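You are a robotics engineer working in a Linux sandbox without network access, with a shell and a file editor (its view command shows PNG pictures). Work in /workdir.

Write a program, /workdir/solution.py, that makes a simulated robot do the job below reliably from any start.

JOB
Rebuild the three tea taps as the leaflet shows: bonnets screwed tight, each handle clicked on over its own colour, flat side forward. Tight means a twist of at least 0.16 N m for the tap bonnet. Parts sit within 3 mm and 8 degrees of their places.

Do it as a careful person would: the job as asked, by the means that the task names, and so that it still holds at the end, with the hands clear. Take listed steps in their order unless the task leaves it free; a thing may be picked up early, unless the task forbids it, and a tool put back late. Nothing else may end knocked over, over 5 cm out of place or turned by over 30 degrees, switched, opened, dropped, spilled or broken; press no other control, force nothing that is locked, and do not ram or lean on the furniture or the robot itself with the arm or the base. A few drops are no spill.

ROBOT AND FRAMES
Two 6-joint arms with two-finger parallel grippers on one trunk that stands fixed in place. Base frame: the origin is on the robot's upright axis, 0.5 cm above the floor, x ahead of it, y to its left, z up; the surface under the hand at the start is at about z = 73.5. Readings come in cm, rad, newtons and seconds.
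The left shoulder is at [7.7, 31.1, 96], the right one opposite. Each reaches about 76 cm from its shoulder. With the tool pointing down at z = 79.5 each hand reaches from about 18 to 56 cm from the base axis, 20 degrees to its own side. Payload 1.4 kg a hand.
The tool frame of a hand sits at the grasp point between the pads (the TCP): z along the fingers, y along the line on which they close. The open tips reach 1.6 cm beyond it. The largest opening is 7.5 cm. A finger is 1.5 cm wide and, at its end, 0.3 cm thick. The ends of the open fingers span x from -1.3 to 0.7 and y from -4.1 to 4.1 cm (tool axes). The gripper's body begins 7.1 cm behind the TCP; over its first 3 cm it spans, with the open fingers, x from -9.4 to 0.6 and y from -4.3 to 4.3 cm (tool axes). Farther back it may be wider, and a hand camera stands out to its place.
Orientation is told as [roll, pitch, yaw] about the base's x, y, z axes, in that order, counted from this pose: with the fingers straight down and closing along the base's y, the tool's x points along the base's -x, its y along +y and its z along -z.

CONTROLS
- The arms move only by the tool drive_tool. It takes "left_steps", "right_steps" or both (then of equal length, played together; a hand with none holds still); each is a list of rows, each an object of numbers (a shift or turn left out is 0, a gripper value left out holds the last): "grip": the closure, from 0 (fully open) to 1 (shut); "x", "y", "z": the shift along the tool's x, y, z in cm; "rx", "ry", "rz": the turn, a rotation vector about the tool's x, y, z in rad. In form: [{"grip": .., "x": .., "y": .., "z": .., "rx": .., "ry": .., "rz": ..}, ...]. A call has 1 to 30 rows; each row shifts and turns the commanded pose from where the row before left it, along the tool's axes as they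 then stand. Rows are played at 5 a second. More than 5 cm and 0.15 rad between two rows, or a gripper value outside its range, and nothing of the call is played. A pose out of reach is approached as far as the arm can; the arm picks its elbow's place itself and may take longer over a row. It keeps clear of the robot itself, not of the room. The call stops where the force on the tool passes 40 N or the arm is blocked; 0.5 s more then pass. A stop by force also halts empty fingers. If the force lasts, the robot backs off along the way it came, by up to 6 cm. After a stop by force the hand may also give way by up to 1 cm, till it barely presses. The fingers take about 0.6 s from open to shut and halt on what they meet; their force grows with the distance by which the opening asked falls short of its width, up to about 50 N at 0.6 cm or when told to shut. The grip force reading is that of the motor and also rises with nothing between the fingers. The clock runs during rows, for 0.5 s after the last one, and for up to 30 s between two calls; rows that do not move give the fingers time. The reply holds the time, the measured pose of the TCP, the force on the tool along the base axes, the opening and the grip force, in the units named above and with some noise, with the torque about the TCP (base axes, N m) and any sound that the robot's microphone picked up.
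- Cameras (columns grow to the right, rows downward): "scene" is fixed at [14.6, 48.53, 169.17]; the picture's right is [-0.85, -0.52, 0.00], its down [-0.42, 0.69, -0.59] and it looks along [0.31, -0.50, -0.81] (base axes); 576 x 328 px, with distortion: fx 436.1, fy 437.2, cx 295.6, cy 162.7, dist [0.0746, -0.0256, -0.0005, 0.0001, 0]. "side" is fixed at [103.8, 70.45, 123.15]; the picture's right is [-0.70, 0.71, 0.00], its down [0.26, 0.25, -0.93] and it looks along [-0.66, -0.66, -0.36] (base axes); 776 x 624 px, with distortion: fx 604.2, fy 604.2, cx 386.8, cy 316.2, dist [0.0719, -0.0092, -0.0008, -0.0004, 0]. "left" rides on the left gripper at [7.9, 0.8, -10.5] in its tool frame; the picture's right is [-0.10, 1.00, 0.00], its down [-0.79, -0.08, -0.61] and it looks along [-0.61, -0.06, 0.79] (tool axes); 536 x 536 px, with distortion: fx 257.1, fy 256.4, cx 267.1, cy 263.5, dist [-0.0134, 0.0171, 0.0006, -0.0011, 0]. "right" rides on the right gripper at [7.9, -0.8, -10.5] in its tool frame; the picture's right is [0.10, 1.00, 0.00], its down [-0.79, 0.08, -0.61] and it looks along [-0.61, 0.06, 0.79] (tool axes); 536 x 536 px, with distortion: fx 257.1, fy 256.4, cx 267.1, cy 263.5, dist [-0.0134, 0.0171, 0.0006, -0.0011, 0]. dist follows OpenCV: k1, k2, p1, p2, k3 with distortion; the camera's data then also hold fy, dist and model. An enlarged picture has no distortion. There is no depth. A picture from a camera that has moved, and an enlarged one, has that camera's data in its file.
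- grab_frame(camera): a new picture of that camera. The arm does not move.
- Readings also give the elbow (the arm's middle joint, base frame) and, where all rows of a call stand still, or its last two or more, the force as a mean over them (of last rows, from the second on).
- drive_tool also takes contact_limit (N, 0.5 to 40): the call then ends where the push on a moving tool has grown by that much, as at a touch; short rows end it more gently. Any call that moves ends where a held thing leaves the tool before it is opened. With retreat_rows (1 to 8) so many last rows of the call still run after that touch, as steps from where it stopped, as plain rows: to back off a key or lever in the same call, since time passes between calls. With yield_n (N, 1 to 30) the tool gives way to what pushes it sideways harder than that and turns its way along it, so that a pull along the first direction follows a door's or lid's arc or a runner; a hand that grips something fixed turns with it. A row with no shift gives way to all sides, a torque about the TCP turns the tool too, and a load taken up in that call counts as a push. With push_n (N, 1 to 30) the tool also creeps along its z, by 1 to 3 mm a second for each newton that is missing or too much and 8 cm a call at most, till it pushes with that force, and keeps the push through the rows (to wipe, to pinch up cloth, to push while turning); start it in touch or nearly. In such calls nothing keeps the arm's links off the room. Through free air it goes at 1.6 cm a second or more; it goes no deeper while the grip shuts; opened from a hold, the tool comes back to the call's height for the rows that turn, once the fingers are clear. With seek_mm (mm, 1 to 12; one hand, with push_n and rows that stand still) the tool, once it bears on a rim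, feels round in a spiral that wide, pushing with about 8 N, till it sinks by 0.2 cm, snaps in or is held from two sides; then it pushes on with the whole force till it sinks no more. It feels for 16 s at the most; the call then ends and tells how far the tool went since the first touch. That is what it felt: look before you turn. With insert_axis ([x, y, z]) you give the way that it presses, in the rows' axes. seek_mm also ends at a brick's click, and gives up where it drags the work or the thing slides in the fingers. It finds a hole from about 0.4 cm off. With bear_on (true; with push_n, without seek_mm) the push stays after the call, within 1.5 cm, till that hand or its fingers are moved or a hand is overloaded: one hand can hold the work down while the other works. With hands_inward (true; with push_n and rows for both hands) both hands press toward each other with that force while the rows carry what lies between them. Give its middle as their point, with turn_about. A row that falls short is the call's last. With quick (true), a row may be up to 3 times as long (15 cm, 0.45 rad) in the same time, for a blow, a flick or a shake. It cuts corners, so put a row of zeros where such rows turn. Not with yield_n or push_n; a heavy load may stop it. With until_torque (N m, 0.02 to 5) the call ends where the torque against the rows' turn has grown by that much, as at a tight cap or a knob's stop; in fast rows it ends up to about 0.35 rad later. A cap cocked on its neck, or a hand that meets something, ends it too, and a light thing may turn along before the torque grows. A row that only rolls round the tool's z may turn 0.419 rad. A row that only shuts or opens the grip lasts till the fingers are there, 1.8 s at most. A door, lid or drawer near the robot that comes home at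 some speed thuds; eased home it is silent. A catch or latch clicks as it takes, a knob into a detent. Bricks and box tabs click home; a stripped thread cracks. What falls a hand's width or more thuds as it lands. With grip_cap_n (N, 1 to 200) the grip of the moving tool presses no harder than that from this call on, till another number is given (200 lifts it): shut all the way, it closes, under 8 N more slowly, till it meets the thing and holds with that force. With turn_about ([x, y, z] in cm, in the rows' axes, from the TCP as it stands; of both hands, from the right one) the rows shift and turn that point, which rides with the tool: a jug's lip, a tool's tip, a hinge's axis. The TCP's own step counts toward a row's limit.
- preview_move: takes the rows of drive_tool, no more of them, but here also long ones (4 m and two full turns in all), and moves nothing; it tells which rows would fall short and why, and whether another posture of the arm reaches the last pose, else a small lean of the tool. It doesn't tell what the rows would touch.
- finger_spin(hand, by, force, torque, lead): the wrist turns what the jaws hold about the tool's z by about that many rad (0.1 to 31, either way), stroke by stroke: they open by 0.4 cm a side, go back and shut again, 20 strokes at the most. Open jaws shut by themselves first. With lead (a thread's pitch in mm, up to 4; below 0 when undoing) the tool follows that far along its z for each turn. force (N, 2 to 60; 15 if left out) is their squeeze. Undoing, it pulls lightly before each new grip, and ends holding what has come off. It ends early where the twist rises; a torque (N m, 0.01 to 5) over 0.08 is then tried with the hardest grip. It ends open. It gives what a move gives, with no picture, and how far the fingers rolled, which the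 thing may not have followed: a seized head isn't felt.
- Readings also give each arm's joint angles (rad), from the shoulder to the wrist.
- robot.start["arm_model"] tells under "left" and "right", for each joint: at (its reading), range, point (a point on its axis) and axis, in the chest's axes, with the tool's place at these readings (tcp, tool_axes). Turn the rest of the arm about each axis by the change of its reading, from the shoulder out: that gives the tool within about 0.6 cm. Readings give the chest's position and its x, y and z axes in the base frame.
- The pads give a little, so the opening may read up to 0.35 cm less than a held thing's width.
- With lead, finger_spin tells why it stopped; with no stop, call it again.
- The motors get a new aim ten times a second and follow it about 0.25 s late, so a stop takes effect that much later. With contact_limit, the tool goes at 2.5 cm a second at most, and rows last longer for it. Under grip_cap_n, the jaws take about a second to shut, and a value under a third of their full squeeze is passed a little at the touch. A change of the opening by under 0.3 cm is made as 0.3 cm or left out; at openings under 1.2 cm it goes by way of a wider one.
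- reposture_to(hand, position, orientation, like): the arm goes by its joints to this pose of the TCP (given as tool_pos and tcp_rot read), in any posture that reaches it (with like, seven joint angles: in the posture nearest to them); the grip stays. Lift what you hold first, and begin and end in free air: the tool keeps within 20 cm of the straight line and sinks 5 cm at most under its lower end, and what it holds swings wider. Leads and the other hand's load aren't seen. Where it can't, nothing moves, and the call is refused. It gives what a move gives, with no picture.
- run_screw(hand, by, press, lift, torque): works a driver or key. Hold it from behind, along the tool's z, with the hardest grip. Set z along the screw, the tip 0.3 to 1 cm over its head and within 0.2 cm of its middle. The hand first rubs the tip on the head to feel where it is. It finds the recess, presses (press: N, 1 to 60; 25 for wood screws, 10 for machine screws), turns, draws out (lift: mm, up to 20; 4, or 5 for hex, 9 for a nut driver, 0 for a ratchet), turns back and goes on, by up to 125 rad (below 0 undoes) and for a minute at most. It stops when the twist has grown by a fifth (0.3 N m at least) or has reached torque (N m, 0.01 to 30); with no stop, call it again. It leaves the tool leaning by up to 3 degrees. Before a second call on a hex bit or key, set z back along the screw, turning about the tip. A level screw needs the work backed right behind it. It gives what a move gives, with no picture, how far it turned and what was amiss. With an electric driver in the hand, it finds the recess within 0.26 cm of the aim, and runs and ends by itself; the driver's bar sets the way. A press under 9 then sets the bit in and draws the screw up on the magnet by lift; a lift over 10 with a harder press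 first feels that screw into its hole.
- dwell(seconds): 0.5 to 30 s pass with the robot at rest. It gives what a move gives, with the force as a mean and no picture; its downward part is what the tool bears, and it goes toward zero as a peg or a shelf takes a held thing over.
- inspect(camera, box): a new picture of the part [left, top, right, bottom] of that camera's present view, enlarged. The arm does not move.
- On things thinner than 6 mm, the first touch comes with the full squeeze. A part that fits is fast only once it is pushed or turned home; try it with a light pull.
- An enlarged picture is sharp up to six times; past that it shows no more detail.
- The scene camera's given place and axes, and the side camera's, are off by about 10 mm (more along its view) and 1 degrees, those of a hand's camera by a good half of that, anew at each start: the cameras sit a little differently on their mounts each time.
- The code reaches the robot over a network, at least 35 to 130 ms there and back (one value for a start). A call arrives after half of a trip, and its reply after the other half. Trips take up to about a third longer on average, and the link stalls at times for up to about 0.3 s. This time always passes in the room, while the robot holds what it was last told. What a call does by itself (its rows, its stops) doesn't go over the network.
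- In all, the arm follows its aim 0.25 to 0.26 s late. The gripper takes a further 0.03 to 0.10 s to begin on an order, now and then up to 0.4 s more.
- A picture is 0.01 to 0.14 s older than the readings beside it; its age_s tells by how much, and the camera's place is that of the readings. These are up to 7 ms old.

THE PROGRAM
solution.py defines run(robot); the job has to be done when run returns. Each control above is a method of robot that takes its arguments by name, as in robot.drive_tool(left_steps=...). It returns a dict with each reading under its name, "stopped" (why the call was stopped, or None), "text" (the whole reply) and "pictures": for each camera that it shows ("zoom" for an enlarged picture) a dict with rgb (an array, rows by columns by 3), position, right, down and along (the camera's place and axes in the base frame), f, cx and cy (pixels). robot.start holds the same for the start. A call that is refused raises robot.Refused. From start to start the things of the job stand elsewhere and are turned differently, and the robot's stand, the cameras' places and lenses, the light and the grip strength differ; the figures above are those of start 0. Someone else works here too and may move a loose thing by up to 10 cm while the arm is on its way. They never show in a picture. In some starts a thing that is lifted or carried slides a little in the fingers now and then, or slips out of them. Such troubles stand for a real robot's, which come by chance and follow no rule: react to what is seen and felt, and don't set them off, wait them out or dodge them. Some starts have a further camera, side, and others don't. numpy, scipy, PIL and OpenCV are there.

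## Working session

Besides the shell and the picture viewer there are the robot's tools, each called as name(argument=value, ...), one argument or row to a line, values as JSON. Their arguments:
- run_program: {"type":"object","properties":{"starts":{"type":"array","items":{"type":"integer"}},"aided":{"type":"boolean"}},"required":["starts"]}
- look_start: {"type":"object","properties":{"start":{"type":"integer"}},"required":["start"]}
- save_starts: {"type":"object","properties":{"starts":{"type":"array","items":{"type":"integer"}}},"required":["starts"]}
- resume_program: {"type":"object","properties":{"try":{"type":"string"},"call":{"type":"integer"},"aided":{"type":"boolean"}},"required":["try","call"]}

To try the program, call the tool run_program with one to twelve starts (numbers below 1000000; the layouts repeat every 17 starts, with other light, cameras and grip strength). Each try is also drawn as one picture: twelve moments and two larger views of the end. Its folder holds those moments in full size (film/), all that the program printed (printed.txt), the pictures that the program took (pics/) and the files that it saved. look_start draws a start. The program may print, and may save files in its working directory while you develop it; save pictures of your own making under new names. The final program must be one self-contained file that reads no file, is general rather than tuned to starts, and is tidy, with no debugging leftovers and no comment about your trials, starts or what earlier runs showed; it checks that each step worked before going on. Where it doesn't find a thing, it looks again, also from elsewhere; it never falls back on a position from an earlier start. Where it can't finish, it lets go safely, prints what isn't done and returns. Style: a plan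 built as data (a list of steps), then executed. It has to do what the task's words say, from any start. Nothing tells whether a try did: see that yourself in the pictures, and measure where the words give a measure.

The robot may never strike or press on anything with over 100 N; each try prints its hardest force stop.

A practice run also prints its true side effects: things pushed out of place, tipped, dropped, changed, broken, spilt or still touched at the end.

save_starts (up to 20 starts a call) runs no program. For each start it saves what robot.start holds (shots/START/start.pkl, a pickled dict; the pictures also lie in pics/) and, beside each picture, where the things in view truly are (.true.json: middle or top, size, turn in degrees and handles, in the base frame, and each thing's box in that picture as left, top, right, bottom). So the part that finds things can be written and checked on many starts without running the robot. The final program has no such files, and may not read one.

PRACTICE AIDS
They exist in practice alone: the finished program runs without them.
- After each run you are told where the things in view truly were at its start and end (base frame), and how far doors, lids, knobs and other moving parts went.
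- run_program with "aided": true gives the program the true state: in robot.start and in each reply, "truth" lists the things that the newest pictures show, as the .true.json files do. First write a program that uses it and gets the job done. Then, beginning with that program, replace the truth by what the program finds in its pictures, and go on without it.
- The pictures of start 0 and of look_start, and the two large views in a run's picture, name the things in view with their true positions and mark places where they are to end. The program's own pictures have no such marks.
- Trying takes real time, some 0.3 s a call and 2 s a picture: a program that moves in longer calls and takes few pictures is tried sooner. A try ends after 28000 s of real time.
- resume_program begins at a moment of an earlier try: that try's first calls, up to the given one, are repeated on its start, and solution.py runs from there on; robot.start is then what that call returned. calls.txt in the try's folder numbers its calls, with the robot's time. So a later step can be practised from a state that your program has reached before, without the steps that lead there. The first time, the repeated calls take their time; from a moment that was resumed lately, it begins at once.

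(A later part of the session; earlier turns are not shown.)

```bash
cd /workdir; cat dev/m7_work.py
```

```text
from m6_hand import *  #dev

# ---------------------------------------------------------------- handling parts

TILTS = np.arange(-177, 180, 5) * DEG
SPINS = np.arange(-180, 180, 10) * DEG
FEELING = ((0, 0), (0, 0), (-0.13, 0), (0.13, 0), (0, 0.13), (0, -0.13), (-0.27, 0), (0.27, 0))
RUN_UP = 1.4
STROKE = 90 * DEG
TIGHT_READING = 0.34
HARDEST_PUSH = 30


@functools.cache
def grips_on(kind):
    """Poses of the tool in a part's frame, in a table. Its rows: by the part's sides at each tilt, then by its
    ends. Its columns: turned about the part's axis."""
    holds = [(kind.hold if abs(tilt) < 135 * DEG else kind.size[2] / 2, tool_rotation(0, tilt)) for tilt in TILTS]
    holds += [(min(kind.size[2] / 2, 0.7 * kind.hold), turn((side * np.pi / 2, 0, 0))) for side in (1, -1)]
    return np.array([[flat_pose(0, 0, z, spin) @ pose(-rotation @ PAD, rotation) for spin in SPINS]
                     for z, rotation in holds])


def in_tap(tap, z, yaw=0.0):
    return flat_pose(0, TAPS[tap], z, yaw)


def cheapest(costs):
    return np.unravel_index(costs.argmin(), costs.shape)


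class Hand(SeeingArm):
    """Takes, fits, screws and presses parts."""

    def take(self, reply):
        super().take(reply)
        for sound in re.findall("snap|pop", str(reply.get("heard"))) if self.held else ():
            self.held.fast = sound == "snap" and self.held.name == "handle"

    def play(self, aims, opening=None, **options):
        super().play(aims, opening, **options)
        if self.held and opening is None:
            if self.stopped:
                self.take(self.robot.dwell(seconds=1))
            if self.opening < 0.7 * self.held.width(inv(self.held.at)) - 0.15:
                self.lose(self.held, "slipped out of the fingers")

    def mark_lost(self, part):
        """Notes that a part is lost, and where in the stand's frame it was last."""
        part.on, part.at, part.tap = None, inv(self.places["stand"]) @ self.where(part), None

    def lose(self, part, how):
        self.mark_lost(part)
        raise Trouble(f"the {part.name} {how}")

    def grip_costs(self, part, at):
        """How awkward each grip is on a part at this pose. A handle is taken by its flats, edges or ends."""
        grips = grips_on(part.kind)
        usable = abs(grips[..., :3, 1]).max(-1) > (0.999 if part.name == "handle" else 0)
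        costs = np.full(usable.shape, np.inf)
        costs[usable] = self.costs(part, at, grips[usable], least_gap=-0.35)
        return costs

    def rise_under(self, part, tap):
        """How far a stem's seat is raised by a plug that stands proud in the tap."""
        return sum(plug.rise for plug in self.parts if (part.name, plug.name, plug.tap) == ("stem", "plug", tap) and plug.proud)

    def tap_costs(self, part, tap, grips):
        """A table, by grip and the part's yaw, of how awkward it is to put a part in a tap."""
        height = part.kind.lowest + self.rise_under(part, tap) + 0.15 * (part is self.held)
        seats = self.places["stand"] @ [in_tap(tap, height, yaw) for yaw in SPINS]
        askew = 0.5 * wrap(SPINS, np.pi) ** 2 if part.name == "handle" else 0
        return self.costs(part, seats, grips[..., None, :, :], straight=part.kind.clear + 0.9 - part.kind.lowest) + askew

    def must_see(self, name):
        """Looks at the stand or a board; if need be from farther back, and then returns."""
        if not self.look(name):
            here = inv(self.places[name]) @ self.tool
            x, y, z = self.tool[:3, 3]
            self.travel(pose((max(x - 9, 32), y, z + 4), tool_rotation(wrap(yaw_of(self.tool)) / 2, 15 * DEG)))
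            if not (self.look(name) or self.find(name, self.picture())):
                raise Trouble(f"the {name} is not in sight")
            self.travel(self.places[name] @ here)

    def servo(self, name, goal, point=PAD, within=0.1):
        """Takes the tool to a pose given in the frame of the stand or a board, and checks by looking."""
        for _ in range(3):
            self.settle(self.places[name] @ goal, point, within)
            self.look(name)
            say('   servo miss', carry(self.places[name] @ goal, point) - carry(self.tool, point))  #dev
            if self.misses(self.places[name] @ goal, point) < 1.4 * within:
                break

    def lower(self, goal, force):
        """Sinks to goal in short steps. Where it sticks, it aims lower, and only then pushes ever harder, up to
        force (N): in free air a push would throw the tool aside. It stops where it skids. Gives the last push."""
        lead = push = 0
        for _ in range(50):
            left = (self.tool - goal)[2, 3]
            if left < 0.08 or push > force:
                break
            self.follow([raised(goal, max(left - 0.3, 0) - lead)], push=push)
            say('      lower', len(LOG) - 1, push, carry(self.tool, PAD) - carry(goal, PAD), self.force, self.opening, lead)  #dev
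            if left - (self.tool - goal)[2, 3] > 0.1:
                lead, push = 0, max(push - 1, 0)
            elif norm((carry(self.tool, PAD) - carry(goal, PAD))[:2]) > 0.5:
                break
            elif push or lead > 0.3:
                lead, push = 0, push + 2
            else:
                lead += 0.2
        return push

    def bear(self, goal, push):
        """Pushes down with this force, at the height where the tool is, over goal."""
        self.follow([raised(goal, (self.tool - goal)[2, 3])], push=push)
        say('      push', len(LOG) - 1, push, carry(self.tool, PAD) - carry(goal, PAD), self.force, self.opening)  #dev

    def see_resting(self, part):
        """Measures a part that lies loose, or in its tap, where it may have sunk or tipped."""
        if not part.tap:
            doubt = ((0.5, 0.5, 0.3), 0.08) if part.stray else ((0.15, 0.15, 0.03), (0.005, 0.005, 0.05))
            nearby = [pose(turn(UP * way)[0]) @ part.at for way in SPINS[::6]]
            return self.examine(part, spread(*doubt, pose(part.middle, part.at[:3, :3].T)), nearby * part.stray)
        sunk = [in_tap(part.tap, z, yaw_of(part.at)) for z in np.arange(part.kind.seat, part.kind.entered + 0.5, 0.55)]
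        tipped = [in_tap(part.tap, min(part.kind.entered, 9.3) + lean / 2) @ pose(rotation=turn(lean * turn(UP * way)[0]))
                  for lean, step in ((0.2, 4), (0.45, 3), (0.7, 2), (0.95, 2)) for way in SPINS[::step]
                  if part.name not in ("handle", "spring")]
        return self.examine(part, spread((0.05, 0.05, 0.3), (0.03, 0.03, 0.15)), sunk + tipped)

    def see_tap(self, tap):
        """Measures the parts that show in a tap, from the top down. Past a held part only the first shows."""
        inside = [part for part in reversed(self.parts) if part.tap == tap]
        self.must_see("stand")
        for part in inside:
            if part.fast and part.name != "handle":
                break
            if not self.see_resting(part):
                self.mark_lost(part)
            if part.tap: say('   NOW', part.at[:3, 3] - (0, TAPS[tap], 0), int(lean_of(part.at) / DEG), int(yaw_of(part.at) / DEG))  #dev
            if part.tap and (part.name != "spring" or self.held):
                break
        if not all(part.tap for part in inside):
            raise Trouble(f"a part did not stay in the {tap} tap")

    def see_held(self):
        """Measures the held part, which may have swung or slid between the pads."""
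        part = self.held
        doubt = spread(0.05, (0.015, 0.06, 0.015), inv(part.at) @ pose(PAD)) * (1 + 8 * part.stray) + spread((0, 0, 0.2), 0)
        swung = [about(PAD, turn((0, swing, 0))) @ part.at for swing in (-0.44, -0.22, 0.22, 0.44)]
        return self.examine(part, doubt, [*swung, inv(self.tool) @ raised(self.where(part), -0.7)])

    def come_over(self, part, grip):
        """Brings the open fingers to just above a part and measures where it is."""
        top = corners_of(placed(part.shape, part.at))[:, 2].max() - carry(part.at @ grip, PAD)[2] + 0.8
        for _ in range(2):
            self.travel(raised(self.where(part) @ grip, top + 3), part.gape(grip))
            (self.look if part.stray else self.must_see)(part.on)
            if self.misses(raised(self.where(part) @ grip, top + 3), PAD) < 2.5:
                break
        self.servo(part.on, raised(part.at @ grip, top + 0.7), within=0.2)
        if not self.see_resting(part):
            self.lose(part, "is not where it was")
        if self.misses(raised(self.where(part) @ grip, top + 0.7), PAD) > 1.4:
            raise Trouble(f"the {part.name} needs another grip")

    def close_on(self, part, grip):
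        """Brings the fingers down round a part and shuts them. A spring that is in the way is slid back along its stem."""
        self.settle(raised(self.where(part) @ grip, (self.tool - self.where(part) @ grip)[2, 3]), PAD, 0.35)
        self.go(raised(self.where(part) @ grip, 0.1), step=0.6, learn=0.3)
        if part.stray:
            self.settle(self.where(part) @ grip, PAD, 0.14)
        else:
            self.servo(part.on, part.at @ grip)
        self.relax()
        self.grip(0, part.kind.squeeze)
        say('   closed', len(LOG) - 1, self.opening, carry(self.tool, PAD) - carry(self.where(part) @ grip, PAD))  #dev
        if abs(self.opening - part.width(grip)) > 0.45:
            if part.sprung and self.opening > part.width(grip):
                self.go(pose(-1.6 * self.where(part)[:3, 2]) @ self.tool, step=0.3)
            self.grip(part.gape(grip))
            raise Trouble(f"the fingers missed the {part.name}")

    def take_hold(self, part, grip):
        self.come_over(part, grip)
        self.close_on(part, grip)
        part.on, part.at = self.side, inv(self.tool) @ self.where(part)
        part.at[1, 3] -= carry(part.at @ grip, PAD)[1]

    def pick(self, part, grip):
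        """Lifts a part, and with it what sits on it in its tap."""
        self.take_hold(part, grip)
        for other in self.parts[self.parts.index(part) + 1:]:
            if part.tap and other.tap == part.tap:
                self.mark_lost(other)
        part.tap, part.fast = None, False
        self.go(raised(self.tool, 3), step=0.5)

    def let_go(self, ground, tap=None):
        """Opens the fingers and lifts them clear of the part."""
        part = self.held
        at = inv(self.places[ground]) @ self.where(part)
        self.grip(part.gape(inv(part.at)))
        part.on, part.at, part.tap, part.stray = ground, at, tap, not tap
        self.go(raised(self.tool, 3.5), step=0.7, learn=0.3)

    def leave_in(self, tap):
        self.look("stand")
        self.let_go("stand", tap)
        self.see_tap(tap)

    def insert(self, tap):
        """Lowers the held part lightly into a tap or over its stem, feeling round if it does not go.
        Gives the pose in the stand's frame at which it would be seated."""
        part, kind, rise = self.held, self.held.kind, self.rise_under(self.held, tap)
        spin = self.tap_costs(part, tap, inv(part.at)).argmin()

        def goal(z):
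            return in_tap(tap, z + rise, SPINS[spin]) @ inv(part.at)

        def check_grip():
            self.see_held()
            if np.isinf(self.tap_costs(part, tap, inv(part.at))[spin]):
                raise Trouble(f"the {part.name} has moved in the fingers")

        self.travel(self.places["stand"] @ goal(kind.clear + 3))
        for tries, (ahead, aside) in enumerate(FEELING):
            if part.name == "stem" and tries < 3:
                self.must_see("stand")
            else:
                self.see_tap(tap)
            if self.adrift or not all(other.sits for other in self.parts if other.tap == tap):
                break
            check_grip()
            nudge = pose(turn(UP * yaw_of(goal(0))) @ (ahead, aside, 0))
            self.servo("stand", nudge @ goal(kind.clear + RUN_UP), part.at[:3, 3], 0.15)
            self.go(self.places["stand"] @ nudge @ goal(kind.clear + RUN_UP - 0.5), step=0.3)
            self.look("stand")
            check_grip()
            stand = self.places["stand"] @ nudge
            self.steer(stand @ goal(kind.entered - 0.15), part.at[:3, 3])
            if kind.push:
                self.lower(stand @ goal(kind.entered - 0.4), kind.push)
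            say('   LOWERED', ahead, aside, (self.tool - stand @ goal(0))[2, 3] + rise)  #dev
            self.see_held()
            at = inv(stand) @ self.where(part)
            if part.would_sit(tap, raised(at, -rise)):
                return pose(nudge[:3, 3] / 2) @ in_tap(tap, kind.seat, SPINS[spin])
            self.go(raised(self.tool, kind.clear + rise + 3 - at[2, 3]), step=0.5)
        raise Trouble(f"the {part.name} does not go into the {tap} tap")

    def sway(self, stem):
        """How far (cm) the tip of a stem is pushed off the axis of its tap."""
        upright, tip = self.places["stand"] @ in_tap(stem.tap, stem.kind.seat), 4 * UP
        view = self.picture(carry(upright, [tip, -tip / 3]))
        neck = placed(tap_shape(stem.tap), pose(-UP * stem.kind.seat))
        upright = locate(neck, upright, spread(0.08, 0.003), self.sight(view, "stand"), 6).pose
        seen = locate(stem.shape, upright, spread(0.02, 0.04), self.sight(view, stem), 12).pose
        note_fit(self.parts.index(stem), Fit(seen, 1, 0))  #dev
        shift, ray = carry(seen, tip) - carry(upright, tip), unit(carry(seen, tip) - self.camera[:3, 3])
        unseen = np.clip(1 + ray[2] / 0.4, 0, 0.8)
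        say('      SWAY', len(LOG) - 1, shift @ turn(UP * yaw_of(self.tool)), unseen, true_near(stem, seen))  #dev
        return (shift - unseen * (shift @ ray) * ray) * (1, 1, 0)

    def ease_down(self, seat, stem):
        """Sets the held spring square on the stem's flange and clear of its shaft: if either rocks, both may jump."""
        def square_at(height):
            goal = self.places["stand"] @ seat
            self.steer(raised(goal, height) @ inv(spring.at), carry(spring.at, spring.middle))
            miss = carry(self.where(spring), spring.middle) - carry(goal, spring.middle)
            say('      ease', height, miss, lean_of(self.where(spring)) / DEG)  #dev
            return norm(miss * (1, 1, 0.4)) < 0.065 * slack and lean_of(self.where(spring)) < 0.7 * slack * DEG

        spring = self.held
        for slack in np.linspace(1, 2.2, 12):
            self.look("stand")
            settled = any(square_at(height) for height in (0.12, 0.03, -0.04, -0.1))
            self.see_held()
            if settled:
                sway = self.sway(stem)
                if norm(sway) < 0.1 * slack and lean_of(self.where(spring)) < 2 * slack * DEG:
                    return
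                seat = pose(-0.3 * sway @ self.places["stand"][:3, :3]) @ seat
            for height in (1.6, 1.1):
                self.go(self.places["stand"] @ raised(seat, height) @ inv(spring.at), step=0.3, learn=0.25)
        raise Trouble("the spring does not settle on its stem")

    def press_home(self, plug):
        """Pushes a plug down with the held stem, at last somewhat harder than that took, and notes how far it went."""
        seat = self.insert(plug.tap)
        goal = self.places["stand"] @ seat @ inv(self.held.at)
        push = self.lower(goal, HARDEST_PUSH)
        for more in (4, 7, 9):
            self.bear(goal, min(push + more, HARDEST_PUSH))
        self.bear(goal, 3)
        self.look("stand")
        lowest = inv(self.places["stand"]) @ self.tool
        self.go(raised(self.tool, 5), step=0.5)
        self.see_held()
        plug.at = in_tap(plug.tap, (lowest @ self.held.at)[2, 3] - plug.kind.size[2])
        say('   PRESSED', plug.at[2, 3])  #dev

    def screw_stroke(self, part, readings):
        """Turns the gripped bonnet clockwise, in short steps once the torque rises. Adds to the readings of the
        torque (N m) about its axis and tells whether it has come tight."""
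        axis, first, turned = carry(self.places["stand"], (0, TAPS[part.tap], 0)), self.tool, 0.0
        while turned < STROKE - 0.01:
            angles = turned + np.linspace(0, min((5 if max(readings[-3:]) > 0.15 else 15) * DEG, STROKE - turned), 4)[1:]
            start, turned = raised(first, (self.tool - first)[2, 3]), angles[-1]
            poses = [about(axis, turn(-UP * angle)) @ start for angle in angles]
            self.follow(poses, push=3)
            readings.append((self.torque + np.cross(self.tool[:3, 3] - axis, self.force) / 100)[2])
            say('      tw', len(LOG) - 1, turned / DEG, 'lag', wrap(yaw_of(self.tool) - yaw_of(poses[-1])) / DEG, 'tz', readings[-1], carry(self.tool, PAD) - carry(poses[-1], PAD), self.force, self.opening)  #dev
            if readings[-2] > TIGHT_READING - 0.1 and readings[-1] > TIGHT_READING:
                return True
            if self.stopped or self.misses(poses[-1], PAD) > 0.7:
                break
        return False

    def screw(self, part, grip):
        """Screws a bonnet down, stroke by stroke. Tells whether it has come tight."""
        readings = [0.0]
        self.come_over(part, grip)
        for _ in range(14):
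            part.at = in_tap(part.tap, part.at[2, 3])
            say('   STROKE', part.at[2, 3])  #dev
            self.close_on(part, grip)
            first = self.tool
            tight = self.screw_stroke(part, readings)
            self.relax()
            self.grip(part.gape(grip) + 0.4)
            if tight or self.adrift:
                break
            back = np.linspace(wrap(yaw_of(self.tool) - yaw_of(first)), 0, 14)
            self.follow([self.where(part) @ flat_pose(0, 0, 0.2, angle) @ grip for angle in back])
            self.examine(part, spread((0.05, 0.05, 0.3), 0.03))
        self.go(raised(self.tool, 3.5), step=0.7)
        return tight

    def click_on(self, part, grip):
        """Turns a handle on its stem till its flat side is forward, and presses till it clicks."""
        self.take_hold(part, grip)
        for _ in range(4):
            self.look("stand")
            at = inv(self.places["stand"]) @ self.where(part)
            askew = wrap(yaw_of(at), np.pi)
            goal = self.places["stand"] @ in_tap(part.tap, at[2, 3], yaw_of(at) - askew) @ inv(part.at)
            say('   askew', askew / DEG, lean_of(at) / DEG, at[:3, 3])  #dev
            if abs(askew) < 2 * DEG and lean_of(at) < 2 * DEG:
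                break
            left = np.linspace(askew, 0, 2 + int(abs(askew) / (4 * DEG)))[1:]
            self.follow([about((goal @ part.at)[:3, 3], turn(UP * angle)) @ goal for angle in left], push=1)
        for push in range(6, HARDEST_PUSH + 1, 2):
            if part.fast or (goal - self.tool)[2, 3] > 0.9:
                break
            self.bear(goal, push)
        self.bear(goal, 3)
        self.relax()
        self.let_go("stand", part.tap)
        part.at = in_tap(part.tap, part.kind.seat, yaw_of(part.at))
        self.see_tap(part.tap)

    def back_off(self):
        """Frees the hand after a step that did not work."""
        self.relax()
        if not self.held:
            self.grip(min(self.opening + 1, FULL_OPENING))
        self.go(raised(self.tool, np.clip(TABLE_HEIGHT + 24 - self.tool[2, 3], 0, 5)), step=0.7)

    def park(self):
        if self.tool[0, 3] > 28 or self.tool[1, 3] * self.outward < 35 or self.tool[2, 3] < 94:
            self.stand_at(26, 38, 97, 0, 10)
```

```bash
cd /workdir; cat dev/m1_geom.py; cat dev/m5_arm.py
```

```text
import contextlib
import functools
import itertools
import re
from collections import namedtuple

import cv2
import numpy as np
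from scipy.spatial import ConvexHull
from scipy.spatial.transform import Rotation

# ---------------------------------------------------------------- poses
# A pose is a 4 x 4 matrix, a twist is (shift, rotation vector); lengths are in cm.

UP = np.array([0.0, 0.0, 1.0])
TOOL_DOWN = np.diag([-1.0, 1.0, -1.0])
DEG = np.pi / 180
norm, inv = np.linalg.norm, np.linalg.inv


def unit(v):
    return v / np.maximum(norm(v, axis=-1, keepdims=True), 1e-12)


def wrap(angle, period=2 * np.pi):
    return (angle + period / 2) % period - period / 2


def turn(vector):
    return cv2.Rodrigues(np.asarray(vector, float))[0]


def turn_vector(rotation):
    return Rotation.from_matrix(rotation).as_rotvec()


def pose(place=(0, 0, 0), rotation=np.eye(3)):
    out = np.eye(4)
    out[:3, :3], out[:3, 3] = rotation, place
    return out


def flat_pose(x, y, z, yaw=0.0):
    return pose((x, y, z), turn(UP * yaw))


def raised(p, height):
    return pose(UP * height) @ p


def about(point, rotation):
    """The motion that turns things about a point."""
    return pose(point - rotation @ point, rotation)


def carry(p, points):
    return np.asarray(points, float) @ p[:3, :3].T + p[:3, 3]


def from_twist(twist):
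    return pose(twist[:3], turn(twist[3:]))


def to_twist(p):
    return np.r_[p[:3, 3], turn_vector(p[:3, :3])]


def yaw_of(p):
    return np.arctan2(-p[0, 1], p[1, 1])


def lean_of(p):
    """Angle between a pose's z and the z of the frame that it is given in."""
    return np.arccos(np.clip(p[2, 2], -1, 1))


def align(a, b):
    """The least rotation that takes the unit vector a to b."""
    axis = np.cross(a, b)
    return turn(unit(axis) * np.arctan2(norm(axis), a @ b))


def spread(shift, angle, frame=np.eye(4)):
    """Covariance of a twist that has these deviations along and about the axes of frame."""
    rotation, place = frame[:3, :3], frame[:3, 3]
    adjoint = np.zeros((6, 6))
    adjoint[:3, :3] = adjoint[3:, 3:] = rotation
    adjoint[:3, 3:] = np.cross(place, rotation.T).T
    root = adjoint * np.r_[np.broadcast_to(shift, 3), np.broadcast_to(angle, 3)]
    return root @ root.T

from m4_vision import *  #dev

# ---------------------------------------------------------------- moving an arm

JOINTS = [0, 1, 3, 4, 5, 6]
ROW_GRAIN = np.repeat([0.01, 0.01 * DEG], 3)
FRICTION_LAG = np.array([3, 15, 7, 7, 5, 4]) * 1e-3
BACKLASH = np.array([2.7, 0, 0, 0, 1, 0]) * 1e-3
STIFFNESS = np.array([80, 80, 80, 10, 10, 10]) * 100.0
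LEAST_ROOM = np.array([0.05, 0.05, 0.3, 0.06, 0.15, 0.06])
EASY_ROOM = np.array([0.3, 0.3, 1.15, 0.3, 0.6, 0.3])
TURNING_COST = np.array([0.3, 0, 0, 0, 0.2, 0.08])


class Trouble(Exception):
    """A step did not work."""


def tool_rotation(yaw, tilt):
    """Fingers down, then tilted so that they point outward along yaw; they close level."""
    return turn(UP * yaw) @ turn((0, -tilt, 0)) @ TOOL_DOWN


class Chain:
    """An arm's kinematics. Joint angles and poses may come in stacks."""

    def __init__(self, start, side):
        model = start["arm_model"][side]
        chest = pose(start["chest position"], Rotation.from_matrix(np.transpose(start["chest axes"])).as_matrix())
        self.home, self.range = np.array(model["at"])[JOINTS], np.array(model["range"])[JOINTS].T
        self.ahead = self.home * (0, 1, 1, 1, 1, 0)
        self.points = carry(chest, model["point"])[JOINTS]
        self.axes = unit(np.array(model["axis"])[JOINTS]) @ chest[:3, :3].T
        self.tool = chest @ pose(model["tcp"], Rotation.from_matrix(np.transpose(model["tool_axes"])).as_matrix())

    def forward(self, angles):
        """The tool's pose and the Jacobian."""
        moved, points, axes = np.broadcast_to(np.eye(4), angles.shape[:-1] + (4, 4)), [], []
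        for point, axis, angle in zip(self.points, self.axes, np.moveaxis(angles - self.home, -1, 0)):
            points.append(moved[..., :3, :3] @ point + moved[..., :3, 3])
            axes.append(moved[..., :3, :3] @ axis)
            screw = np.zeros((4, 4))
            screw[:3, :3], screw[:3, 3] = np.cross(np.eye(3), axis), np.cross(point, axis)
            angle = angle[..., None, None]
            moved = moved @ (np.eye(4) + np.sin(angle) * screw + (1 - np.cos(angle)) * (screw @ screw))
        tool, points, axes = moved @ self.tool, np.stack(points, -1), np.stack(axes, -1)
        return tool, np.concatenate([np.cross(axes, tool[..., :3, 3:] - points, axis=-2), axes], -2)

    def solve(self, goals, seed=None):
        """Joint angles for poses, and how far (cm) they miss. Without a seed they keep off the joints' ends."""
        low, high = self.range + np.outer((1, -1), LEAST_ROOM) * (seed is None)
        seed = self.ahead if seed is None else seed
        angles, weight = np.broadcast_to(seed, goals.shape[:-2] + (6,)), np.repeat([1.0, 20.0], 3)
        for _ in range(30):
            tool, jacobian = self.forward(angles)
            swing = turn_vector(goals[..., :3, :3] @ np.swapaxes(tool[..., :3, :3], -1, -2))
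            error = np.concatenate([(goals - tool)[..., :3, 3], swing], -1) * weight
            if abs(error).max() < 1e-3:
                break
            pull = np.swapaxes(jacobian, -1, -2) * weight
            damping = (0.5 + 20 * norm(error, axis=-1))[..., None, None] * np.eye(6)
            for _ in range(3):
                step = np.linalg.solve(pull @ np.swapaxes(pull, -1, -2) + damping, pull @ error[..., None])[..., 0]
                pull = pull * np.where(step < 0, angles > low, angles < high)[..., None]
            angles = np.clip(angles + step / np.maximum(1, abs(step).max(-1, keepdims=True) / 0.3), low, high)
        return angles, norm(error, axis=-1)

    def strain(self, goals, slack):
        """How near poses bring the joints to their ends and the elbow to stretching; inf out of reach by slack (cm)."""
        angles, miss = self.solve(goals)
        room = np.minimum(angles - self.range[0], self.range[1] - angles)
        strain = np.maximum(1 - room / EASY_ROOM, 0) ** 2 + TURNING_COST * (angles - self.ahead) ** 2
        return np.where(miss < slack, strain.sum(-1) + miss, np.inf)


class Arm:
    """Moves an arm whose joints lag and sag, and whose hand is turned against its readings by skew."""

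    def __init__(self, robot, side):
        self.robot, self.side, self.chain = robot, side, Chain(robot.start, side)
        self.skew, self.sag, self.angles = np.eye(4), np.zeros(6), self.chain.home
        self.take(robot.start)
        self.aim, self.adrift = self.read, False

    def take(self, reply):
        own = {key.split("_", 1)[1]: value for key, value in reply.items() if key.startswith(self.side + "_")}
        self.read = pose(own["tool_pos"], Rotation.from_euler("xyz", own["tcp_rot"]).as_matrix() @ TOOL_DOWN)
        motors = self.chain.solve(self.read, np.array(own["joint angles"])[JOINTS])[0]
        self.angles = np.clip(self.angles, motors - BACKLASH, motors + BACKLASH)
        self.posture = self.chain.forward(self.angles)[0]
        self.force, self.torque = np.array(own["ft_force"]), np.array(own["ft_torque"])
        self.opening, self.stopped = own["grip_width"], bool(reply.get("stopped"))
        note_move(self, reply)  #dev

    @property
    def tool(self):
        return self.posture @ self.skew

    def play(self, aims, opening=None, **options):
        """Leads the commanded pose through the aims, in rows of whole hundredths of a centimetre and a degree."""
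        rows = []
        for aim in aims:
            twist = to_twist(inv(self.aim) @ aim)
            for left in range(int(max(norm(twist[:3]) / 4.9, norm(twist[3:]) / 0.145)) + 1, 0, -1):
                row = np.round(to_twist(inv(self.aim) @ aim) / left / ROW_GRAIN) * ROW_GRAIN
                rows.append(dict(zip(("x", "y", "z", "rx", "ry", "rz"), row.tolist())))
                self.aim = self.aim @ from_twist(row)
        if opening is not None:
            rows[0]["grip"] = float(np.clip(1 - opening / FULL_OPENING, 0, 1))
        for first in range(0, len(rows), 30):
            reply = self.robot.drive_tool(**{self.side + "_steps": rows[first:first + 30]}, **options)
            self.take(reply)
            if any(key.startswith(self.side + " hand out of reach") for key in reply):
                self.regain_aim()
                raise Trouble(f"the {self.side} arm does not reach that far")
            if self.stopped:
                self.aim, self.adrift = self.read, True
                break

    def regain_aim(self):
        """The commanded pose drifts, and a stop leaves it unknown. Going by the joints to where the tool is sets it anew."""
        here = self.chain.forward(self.chain.solve(self.read)[0])[0]
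        rotation = Rotation.from_matrix(here[:3, :3] @ TOOL_DOWN)
        with contextlib.suppress(self.robot.Refused):
            self.take(self.robot.reposture_to(hand=self.side, position=here[:3, 3].tolist(),
                                              orientation=rotation.as_euler("xyz").tolist(),
                                              like=np.insert(self.angles, 2, 0).tolist()))
            self.aim, self.adrift = here, self.stopped
            say('   REGAIN', len(LOG) - 1, to_twist(inv(here) @ self.read) * [1, 1, 1, 57, 57, 57], self.opening)  #dev
        if self.aim is not here: say('   REFUSED regain')  #dev

    def follow(self, poses, push=0.0, learn=0.0, **options):
        """Takes the tool through poses, ahead by what friction holds back and by what it takes to push down
        (N). The share learn of the miss that remains is put down to sag."""
        before, trend, aims = self.angles, 0, []
        for angles in self.chain.solve(np.array(poses) @ inv(self.skew))[0]:
            trend = np.clip(trend + (angles - before) / 0.0025, -2, 2)
            load = -push * self.chain.forward(angles)[1][2] / STIFFNESS
            aims.append(self.chain.forward(angles + (FRICTION_LAG + BACKLASH) * np.tanh(trend) + self.sag + load)[0])
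            before = angles
        self.play(aims, **options)
        if not self.stopped:
            self.sag = np.clip(self.sag + learn * np.clip(before - self.angles, -0.01, 0.01), -0.02, 0.02)

    def relax(self):
        self.follow([self.tool])

    def grip(self, opening, squeeze=15):
        """Moves the fingers and waits till they rest."""
        self.play([self.aim], opening, grip_cap_n=squeeze)
        for _ in range(6):
            before = self.opening
            if abs(before - opening) < 0.15:
                break
            self.take(self.robot.dwell(seconds=0.5))
            if abs(self.opening - before) < 0.03:
                break

    def line(self, start, goal, step):
        shift, swing = (goal - start)[:3, 3], turn_vector(goal[:3, :3] @ start[:3, :3].T)
        count = int(max(norm(shift) / step, norm(swing) / 0.12)) + 1
        return [pose(start[:3, 3] + share * shift, turn(share * swing) @ start[:3, :3])
                for share in np.arange(1, count + 1) / count]

    def arc(self, start, goal):
        """The way between two poses on which all joints turn evenly."""
        first, last = self.chain.solve(np.array([start, goal]) @ inv(self.skew))[0]
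        count = int(norm((last - first) / (0.06, 0.07, 0.08, 0.12, 0.12, 0.13))) + 2
        return list(self.chain.forward(np.linspace(first, last, count)[1:])[0] @ self.skew)

    def go(self, goal, step=3.0, **options):
        self.follow(self.line(self.tool, goal, step), **options)

    def misses(self, goal, point):
        """How far (cm) this point of the tool frame is from where goal puts it; height and turn count less."""
        shift = carry(goal, point) - carry(self.tool, point)
        return max(norm(shift * (1, 1, 0.5)), 4 * norm(to_twist(inv(goal) @ self.tool)[3:]))

    def settle(self, goal, point, within):
        """Closes in on a pose."""
        for _ in range(7):
            if self.misses(goal, point) < within:
                break
            self.go(goal, step=1.0, learn=0.2)

    def steer(self, goal, point):
        """Sinks to goal in short steps, each of which also makes up for most of this point's miss to the side
        and for a lean. It stops where the tool touches or skids."""
        free = max(self.force[2], 0)
        for _ in range(5 + int(6 * (self.tool - goal)[2, 3])):
            here = carry(self.tool, point)
            miss, swing = carry(goal, point) - here, turn_vector((goal @ inv(self.tool))[:3, :3])
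            say('      steer', len(LOG) - 1, 0, -miss, self.force, 0, swing / DEG)  #dev
            if miss[2] > -0.05 or self.force[2] > free + 3 or norm(miss[:2]) > 0.5:
                break
            swing -= np.clip(swing, -0.25 * DEG, 0.25 * DEG)
            self.play([pose((*0.7 * miss[:2], max(miss[2], -0.25))) @ about(here, turn(0.6 * swing)) @ self.aim])
```

```bash
cd /workdir; cat dev/m3_things.py; cat dev/m8_stray.py; cat dev/x6.py; cat dev/devlog.py
```

```text
from m2_shape import *  #dev

# ---------------------------------------------------------------- the things of the job
# A part's frame has z along its axis and its origin where the part bears on its seat.
# The tap stand's and the boards' frames lie on the table, x pointing away from the worker.

TAPS = {"red": 9.5, "yellow": 0.0, "green": -9.5}
NECK_TOP = 9.7
BOARD_HALF = (9.5, 8.5)
BOARD_TOP = {"drain board": 1.2, "peg board": 0.8}
BOARD_ROWS = (5.5, 0.0, -5.5)
FULL_OPENING = 7.5
PLUG_SQUASH = 0.955

# column: where on its board; support: the least share of its edges that a picture shows; size: between the
# pads, along its axes; room: how much wider the fingers open; hold: the pads' height on it; squeeze and
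# push, to get it in: N. Its heights in the tap: clear of it, surely gone in, the lowest while it is held, and seated.
Kind = namedtuple("Kind", "board column support size room hold squeeze push clear entered lowest seat")
KINDS = {
    "plug": Kind("drain board", -6.0, 0.28, (2.2, 2.2, 2.0), 1.6, 1.8, 12, 4, 9.7, 9.45, 8.9, 7.0),
    "stem": Kind("drain board", 0.0, 0.47, (0.8, 0.8, 4.8), 1.6, 2.2, 45, 4, 10.2, 9.27, 8.7, 9.0),
    "spring": Kind("drain board", 6.0, 0.27, (1.5, 1.5, 2.0), 1.4, 1.5, 18, 0, 13.0, 10.6, 9.0, 9.36),
    "bonnet": Kind("peg board", -5.0, 0.32, (4.2, 4.2, 3.0), 1.1, 1.0, 30, 4, 13.0, 9.65, 9.3, 8.8),
    "handle": Kind("peg board", 4.5, 0.35, (1.2, 2.85, 6.3), 1.6, 5.2, 45, 4, 13.0, 12.2, 11.85, 11.75),
}
# How a part can lie on level ground: its lean, and its turn about its own axis, in degrees.
RESTS = {"plug": ((0, 0), (90, 0), (180, 0)), "stem": ((99, 0),), "spring": ((0, 0), (90, 0)),
         "bonnet": ((0, 0), (90, 0), (122, 0), (180, 0)), "handle": ((93, 0), (85, 90))}


def patch(xs, ys, z, tint):
    return box(xs, ys, (z - 0.01, z), tint)


def tap_shape(colour):
    return shape_of(
        Lathe([(0.735, 3.39), (0.84, 5.6), (1.69, 6.46), (1.69, 7.28)], "black"),
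        Lathe([(1.71, 7.28), (1.71, 8.29)], colour, {0: colour}),
        Lathe([(1.69, 8.29), (1.69, 8.62), (1.54, 8.72), (1.54, 9.58), (1.5, NECK_TOP)], "black",
              {0: "black"}, 1.21),
        patch((-3.99, -2.01), (-3.79, 3.79), 0.52, colour))


def stand_shape():
    along_x, along_y = turn((0, np.pi / 2, 0)), turn((np.pi / 2, 0, 0))
    shape = shape_of(patch((-4.23, 8.8), (-14.32, 14.32), 0.5, "any"))
    shape.append((Lathe([(1.58, -12.32), (1.58, 12.32)], "any"), pose((6.5, 0, 7), along_y)))
    for colour, y in TAPS.items():
        shape += placed(tap_shape(colour), pose((0, y, 0)))
        shape.append((Lathe([(0.8, 1.4), (0.8, 3.6), (1.15, 3.6), (1.15, 5)], None), pose((0, y, 7), along_x)))
    post = Lathe([(1.6, 0.5), (1.6, 0.8), (1, 0.8), (1, 6)], None)
    return shape + [(post, pose((6.5, y, 0))) for y in (-4.75, 4.75)]


def board_shape(name):
    (x, y), top = BOARD_HALF, BOARD_TOP[name]
    pegs = [(Lathe([(0.35, 0), (0.35, 1)], None), pose((KINDS["handle"].column, row, top))) for row in BOARD_ROWS]
    return shape_of(box((-x, x), (-y, y), (0, top), "blue")) + pegs * (name == "peg board")


@functools.cache
def handle_shape(colour):
    levels = ((0.605, 0.88, 1.2), (0.62, 1.44, 6.0), (0.52, 1.2, 6.4))
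    corners = [(a * x, b * y, z) for thick, wide, z in levels for a in (1, -1) for b in (1, -1)
               for x, y in ((thick, wide - 0.15), (thick - 0.15, wide))]
    return shape_of(Union(Lathe([(0.92, 0), (0.92, 1.27)], colour), Block(corners, colour)),
                    patch((-0.55, 0.55), (-1.15, 1.15), 6.4, "any"))


PART_SHAPES = {
    "plug": shape_of(Lathe([(0.86, 0), (1.15, 0.39), (1.15, 2)], "red", {2: "any"}, 0.44)),
    "stem": shape_of(Lathe([(0.22, -0.8), (0.39, -0.55), (0.39, 0), (0.95, 0), (0.95, 0.31), (0.4, 0.31), (0.4, 3.75),
                            (0.26, 4)], "any")),
    "spring": [(Coil(0.657, 0.093, [(0, 0.095), (0.6, 0.11), (5.4, 1.896), (6, 1.911)]), flat_pose(0, 0, 0, -np.pi / 2))],
    "bonnet": shape_of(Lathe([(2.09, 0), (2.09, 1.6), (1.2, 3)], "any", {1: "any", 2: "any"}, 0.476)),
}
SPRING_ROOM = shape_of(Lathe([(0.47, 0.31), (0.47, 2.35)], None))
FIXTURE_SHAPES = {"stand": stand_shape(), **{name: board_shape(name) for name in BOARD_TOP}}


class Part:
    """A loose part. It lies at `at` in the frame of `on`: a board, the stand or a hand; None while it is lost.
    fast: pushed, screwed or clicked home; stray: away from its place on the board; missing: sought in vain;
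    sprung: a stem that may have a spring on it."""

    def __init__(self, name, on, at):
        self.name, self.on, self.at, self.colour, self.tap = name, on, at, "any", None
        self.fast = self.stray = self.missing = self.sprung = False

    @property
    def kind(self):
        return KINDS[self.name]._replace(hold=3.15) if self.sprung else KINDS[self.name]

    @property
    def shape(self):
        return handle_shape(self.colour) if self.name == "handle" else PART_SHAPES[self.name] + SPRING_ROOM * self.sprung

    @property
    def middle(self):
        return ball_round(self.shape[0][0])[0]

    def width(self, grips):
        """How wide it is between the pads in these grips, which are poses of the tool in its frame."""
        return norm(grips[..., :3, 1] * self.kind.size, axis=-1)

    def gape(self, grips):
        return np.minimum(self.width(grips) + self.kind.room, FULL_OPENING).round(1)

    def rests(self, yaws):
        """The poses in which it can lie on level ground with its middle over the origin."""
        poses = [pose(rotation=turn((0, lean * DEG, 0)) @ turn(UP * spin * DEG)) @ pose(-self.middle)
                 for lean, spin in RESTS[self.name]]
        return [flat_pose(0, 0, -corners_of(placed(self.shape, p))[:, 2].min(), yaw) @ p for p in poses for yaw in yaws]

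    @property
    def rise(self):
        """How far it is above its seat in the tap."""
        return self.at[2, 3] - self.kind.seat

    @property
    def steady(self):
        """Whether its place is so sure that it helps to find what it stands on."""
        return self.fast and self.name == "bonnet" if self.tap else not self.stray

    @property
    def proud(self):
        return self.rise > 0.28

    def would_sit(self, tap, at):
        """Whether it is down in a tap and upright at this pose."""
        return at[2, 3] < self.kind.entered and lean_of(at) < 7 * DEG and norm(at[:2, 3] - (0, TAPS[tap])) < 0.7

    @property
    def sits(self):
        return bool(self.tap) and self.would_sit(self.tap, raised(self.at, -0.1))


@functools.cache
def hand_shape(opening):
    """Both fingers, the gripper's body and the wrist in the tool frame."""
    levels = ((1.6, 0.6, -0.5, -0.04, 0.26), (-0.93, 0.62, -2.79, 0.07, 0.68), (-2.6, 0.64, -4.24, 0.14, 1.33),
              (-4.0, 0.65, -5.73, 0.2, 1.91), (-6.0, 0.6, -9.0, 0.25, 2.8))
    shape = shape_of(box((-9.4, 0.6), (-4.8, 4.8), (-12, -5.9)), box((-8, -0.8), (-3.6, 3.6), (-27, -12)))
    for side in (1, -1):
        rings = [[(x, side * (opening / 2 + y), z) for x in (front, back) for y in (inner, outer)]
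                 for z, front, back, inner, outer in levels]
        shape += shape_of(Union(*(Block(rings[k] + rings[k + 1], "black" if k < 3 else None) for k in range(4))))
    return shape


def board_pattern():
    x, y = BOARD_HALF
    return [((-x - 3, x + 3), (-y - 3, y + 3), "any"), ((-x, x), (-y, y), "blue")]


def stand_pattern():
    labels = [((-4, -2), (y - 3.8, y + 3.8), colour) for colour, y in TAPS.items()]
    return [((-4.2, 0), (-14.3, 14.3), "any"), *labels]
from m7_work import *  #dev

# ---------------------------------------------------------------- parts that were moved or have fallen

TILE = 12.0
FREE_SPOTS = ((32, 16), (33, 6), (28, 23))
# A part may be let go some steps of tilt off the way it is to lie.
TIPS = np.array([-6, -4, -2, 0, 2, 4, 6])
REGRIP_COST, TIP_COST = 2.0, 0.3


def square(step, count):
    """Offsets on a level square grid, the nearest first."""
    line = step * (np.arange(count) - (count - 1) / 2)
    return np.array(sorted(itertools.product(line, line, [0]), key=norm))


class Retriever(Hand):
    """A hand that finds stray parts and lays them down anew till it can take them the right way up."""

    def on_ground(self, spots):
        """The spots, sunk to the table, a board or the stand's plate."""
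        heights = np.zeros(len(spots))
        for name, at in self.places.items():
            slab, local = FIXTURE_SHAPES[name][0][0].corners(), carry(inv(at), spots)
            heights[((local > slab.min(0)) & (local < slab.max(0)))[:, :2].all(1)] = slab[:, 2].max()
        return np.c_[spots[:, :2], heights + self.places[self.nearest(spots[0])][2, 3]]

    def peer_at(self, spot, aside):
        """Holds the camera high over the near side of the table, with the spot between the open fingers."""
        x, y = np.clip(spot[0] - 4, 28, 41), np.clip(spot[1] * self.outward + aside, -4, 30)
        yaw = np.clip(np.arctan2(spot[1] * self.outward - y, spot[0] - x + 8) / DEG, -50, 50)
        self.stand_at(x, y, TABLE_HEIGHT + 21, yaw, np.clip(spot[0] - 55, 0, 15), FULL_OPENING)
        self.look(self.nearest(spot))

    def scan(self, part, spot):
        """Searches a tile of the table round a spot for a lost part. Gives the best fit."""
        cells = [self.on_ground(spot + cell + square(TILE / 51, 17)) for cell in square(TILE / 3, 3)]
        radius = ball_round(part.shape[0][0])[1]
        sight = self.sight(self.picture(spot + square(TILE + radius, 2)))
        lying = [rest for rest in part.rests(SPINS[::2]) if abs(rest[2, 2]) < 0.9]
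        standing = part.rests([0]) + [flat_pose(0, 0, 0, yaw) for yaw in SPINS[:18:3 if part.name == "handle" else 18]]
        slack = 0.11 * radius * sight.view.f / norm(spot - self.camera[:3, 3])
        guesses = sweep(part.shape, lying + standing, cells, sight, slack)
        gaps = distance_to(self.things(), np.array([carry(guess, part.middle) for guess in guesses]).reshape(-1, 3))
        fits = [Fit(None, 0.0, 0)]
        for guess in [guess for guess, gap in zip(guesses, gaps) if gap > 0.3][:20]:
            doubt = spread((0.4, 0.4, 0.15), (0.07, 0.07, 0.15), pose(part.middle, guess[:3, :3].T))
            fit = refine(part.shape, guess, doubt, [sight], spacing=3)
            whole = len(edges_of(placed(part.shape, fit.pose), self.camera[:3, 3], 3 / sight.view.f))
            fits.append(fit._replace(support=fit.support * min(fit.count / whole + 0.3, 1)))
        best = max(fits, key=lambda fit: fit.support); LOG[-1].update(scan=(self.parts.index(part), spot))  #dev
        if best.count: note_fit(self.parts.index(part), best); say('   SCAN', len(LOG) - 1, best.support, int(lean_of(best.pose) / DEG), true_near(part, best.pose).split(' d ')[-1])  #dev
        return max(fits, key=lambda fit: fit.support)

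    def confirm(self, part, at, margin, tap=None):
        """Checks by an enlarged picture whether a lost part is at this pose, and notes it there if so."""
        last, part.on = part.at, self.nearest(at[:3, 3])
        part.at, part.tap, part.stray = inv(self.places[part.on]) @ at, tap, not tap
        if self.see_resting(part) <= margin:
            part.on, part.at, part.tap = None, last, None
        return bool(part.on)

    def putting_costs(self, part, taps, grips):
        """For each grip, how awkward it is to bring the part in it to the worst of these taps."""
        return 1.5 * np.max([self.tap_costs(part, tap, grips).min(-1) for tap in taps], axis=0)

    def detours(self, part, taps):
        """The poses in which the part can be laid on a free spot of the table, and the cost of getting it to
        the taps from each of them and from each row of grips."""
        spots = self.on_ground(np.array([(x, y * self.outward, TABLE_HEIGHT) for x, y in FREE_SPOTS]))
        rests = pose(spots[distance_to(self.things(part), spots, 6.0).argmax()]) @ np.array(part.rests(SPINS[::3]))
        grips = grips_on(part.kind)[:, ::9]
        laying = self.costs(part, rests[:, None, None], grips)
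        from_grips = self.putting_costs(part, taps, grips[:, :2])
        laying = np.minimum(laying[..., :2], laying[..., 2:])
        if part.name != "handle":
            laying[:] = laying.min(-1, keepdims=True)
        tipping = laying.copy()
        tipping[:, :len(TILTS)] = np.min([np.roll(laying[:, :len(TILTS)], k, 1) + TIP_COST * abs(k) for k in TIPS], axis=0)
        for _ in range(4):
            from_rests = (laying + from_grips).min((1, 2))
            from_grips = np.minimum(from_grips, REGRIP_COST + (tipping + from_rests[:, None, None]).min(0))
        return rests, from_rests, np.tile(from_grips.repeat(9, axis=1), 2)

    def lay_down(self, taps):
        """Lays the held part on the table, in the way that is best for getting it to the taps."""
        part = self.held
        self.see_held()
        rests, onward, _ = self.detours(part, taps)
        rests = rests[:, None] @ [flat_pose(0, 0, 0, spin) for spin in SPINS[::18 if part.name == "handle" else 1]]
        grips = inv(part.at) @ [about(PAD, turn((0, k * np.ptp(TILTS[:2]), 0))) for k in TIPS]
        costs = self.costs(part, raised(rests, 0.3)[:, :, None], grips)
        costs += np.minimum(onward, 99)[:, None, None] + TIP_COST * abs(TIPS)
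        *rest, grip = cheapest(costs)
        say('   LAY', costs.min(), int(lean_of(rests[*rest]) / DEG), TIPS[grip])  #dev
        if np.isfinite(costs.min()):
            goal = rests[tuple(rest)] @ grips[grip]
        else:
            goal = pose(carry(rests[0, 0], part.middle) + UP * 1.5, tool_rotation(0, 0))
        lowest = corners_of(placed(part.shape, goal @ part.at))[:, 2].min() - self.on_ground(goal[None, :3, 3])[0, 2]
        self.travel(raised(goal, 1.5 - lowest))
        self.lower(raised(goal, -0.8 - lowest), part.kind.push)
        self.go(raised(self.tool, 0.05))
        self.let_go(self.nearest(goal[:3, 3]))
        if not self.see_resting(part):
            self.lose(part, "did not stay where it was laid")
# experiment: open the fingers on the way, to practise recovery
BUDGET = 3600
_rng = np.random.default_rng()
_play, _pick = Hand.play, Hand.pick
_drops = {n: int(_rng.integers(3)) for n in KINDS}
_drops2 = {n: int(_rng.integers(6)) for n in KINDS}
_count = {n: -1 for n in KINDS}
def pick(self, part, grip):
    fresh = not part.stray and not part.tap
    _pick(self, part, grip)
    if fresh:
        _count[part.name] += 1
        self.armed = _count[part.name] in (_drops[part.name], _drops2[part.name])
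def play(self, aims, opening=None, **options):
    if getattr(self, 'armed', 0) and self.held:
        self.armed = False
        k = max(1, int(len(aims) * _rng.uniform(0, 0.65)))
        _play(self, aims[:k], opening, **options)
        say('   DROP', len(LOG), self.held.name, k, len(aims), carry(inv(self.places['stand']) @ self.tool, PAD))
        Arm.play(self, aims[k:k + 1], self.opening + 1.0)
        Arm.play(self, [self.aim] * 3, 0.0)
        self.lose(self.held, 'was dropped on purpose')
    _play(self, aims, opening, **options)
Hand.play, Hand.pick = play, pick
import pickle as _pk, time as _tm
np.set_printoptions(precision=2, suppress=True, linewidth=200)
LOG = []
BUDGET = 2800
SNAPS = {}
RESUME = None
def say(*a):
    open('out.txt', 'a').write(' '.join('%.2f' % x if isinstance(x, (float, np.floating)) else str(x) for x in a) + '\n')
class Budget(BaseException): pass
def note_move(arm, reply):
    if not hasattr(arm, 'aim'): return
    if len(LOG) > BUDGET: raise Budget()
    r = {a: b for a, b in reply.items() if a not in ('pictures', 'text')}
    LOG.append(dict(kind='move', side=arm.side, aim=arm.aim, read=arm.posture, skew=arm.skew, q=arm.angles, sag=arm.sag, r=r))
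    if r.get('heard') or r['stopped']: say('   !!', len(LOG) - 1, r['time'], r['stopped'], r.get('heard'))
def _pack(reply):
    p = dict(list(reply['pictures'].values())[0]); p['rgb'] = cv2.imencode('.jpg', np.asarray(p['rgb']), [cv2.IMWRITE_JPEG_QUALITY, 95, cv2.IMWRITE_JPEG_SAMPLING_FACTOR, cv2.IMWRITE_JPEG_SAMPLING_FACTOR_444])[1]
    return p
def note_pic(arm, reply, **k):
    LOG.append(dict(kind='pic', side=arm.side, pic=_pack(reply), read=arm.posture, skew=arm.skew, w=arm.opening, truth=reply.get('truth'), **k))
def save_log():
    [_pk.dump(LOG[k:k + 500], open('log%d.pkl' % (k // 500), 'wb')) for k in range(0, len(LOG), 500)]; _pk.dump(SNAPS, open('snaps.pkl', 'wb'))
    say('END calls', len(LOG), 'cpu', _tm.process_time())
def note_fit(what, fit):
    next(e for e in LOG[::-1] if e['kind'] == 'pic')['fits'].append((what, fit.pose, fit.support))
def true_near(part, at):
    T = [t for t in next(e for e in LOG[::-1] if e['kind'] == 'pic')['truth'] or [] if part.name in t['name']]
    if not T: return ''
    c = carry(at, part.middle); t = min(T, key=lambda t: norm(c - t['centre']))
    return 'TRUE %s tilt %s yaw %s d %s' % (t['centre'], t['tilt'], t['yaw'], (c - t['centre']).round(1))
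def note_step(job, step, attempt):
    say('STEP', PLAN.index(step), 'call', len(LOG), *step, 'attempt', attempt)
    SNAPS[len(LOG)] = _pk.dumps((PLAN.index(step), [dict(vars(p)) for p in job.parts], [{k: v for k, v in vars(h).items() if k not in ('robot', 'parts', 'wide', 'chain')} for h in job.hands],
        {k: ({c: {**p, 'rgb': np.shape(p['rgb'])} for c, p in v.items()} if k == 'pictures' else v) for k, v in job.robot.start.items()}))
def dev_skip(job, step):
    global RESUME
    if not RESUME: return False
    if PLAN.index(step) < RESUME[0]: return True
    for p, d in zip(job.parts, RESUME[1]): vars(p).update(d)
    for h, d in zip(job.hands, RESUME[2]): vars(h).update(d)
    RESUME = None
def dev_scene(job):
    for h in job.hands: h.park(); h.stand_at(16, 54, 100, 65, 0)
    for cam in ('scene', 'side'):
        if cam not in job.robot.start['pictures']: continue
        v = View(job.robot.start['pictures'][cam])
        for y in (-30, 0, 30):
            px = v.project(carry(inv(v.stated), [(x, y + d, 74) for x in (30, 72) for d in (-17, 17)]))
            r = job.robot.inspect(camera=cam, box=[int(e) for e in (*np.maximum(px.min(0), 0), *np.minimum(px.max(0), v.size))])
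            LOG.append(dict(kind='scene', cam=cam, y=y, pic=_pack(r), truth=r.get('truth'), places=dict(job.hands[0].places), parts=[(p.name, p.on, p.at, p.colour) for p in job.parts]))
    say('SCENE', len(LOG) - 1)
    for h in job.hands: h.stand_at(30, 33, 97, 0, 20)
def dev_lost(job, part):
    if not getattr(part, 'noted', 0):
        part.noted = 1; say('LOST', part.name, part.at[:3, 3]); dev_scene(job)
        for h in job.hands:
            for spot in ((38, 26, 96, 0, 10), (36, 6, 96, -10, 10)):
                h.stand_at(*spot, 0); h.look('stand')
            h.park()
    return False
```

```bash
cd /workdir; python3 dev/build.py dev && wc solution.py; df -h /workdir | tail -1; du -sh runs
```

```text
 1875 11546 95589 solution.py
/dev/vda        252G  8.8G   73G  11% /
7.3G	runs
```

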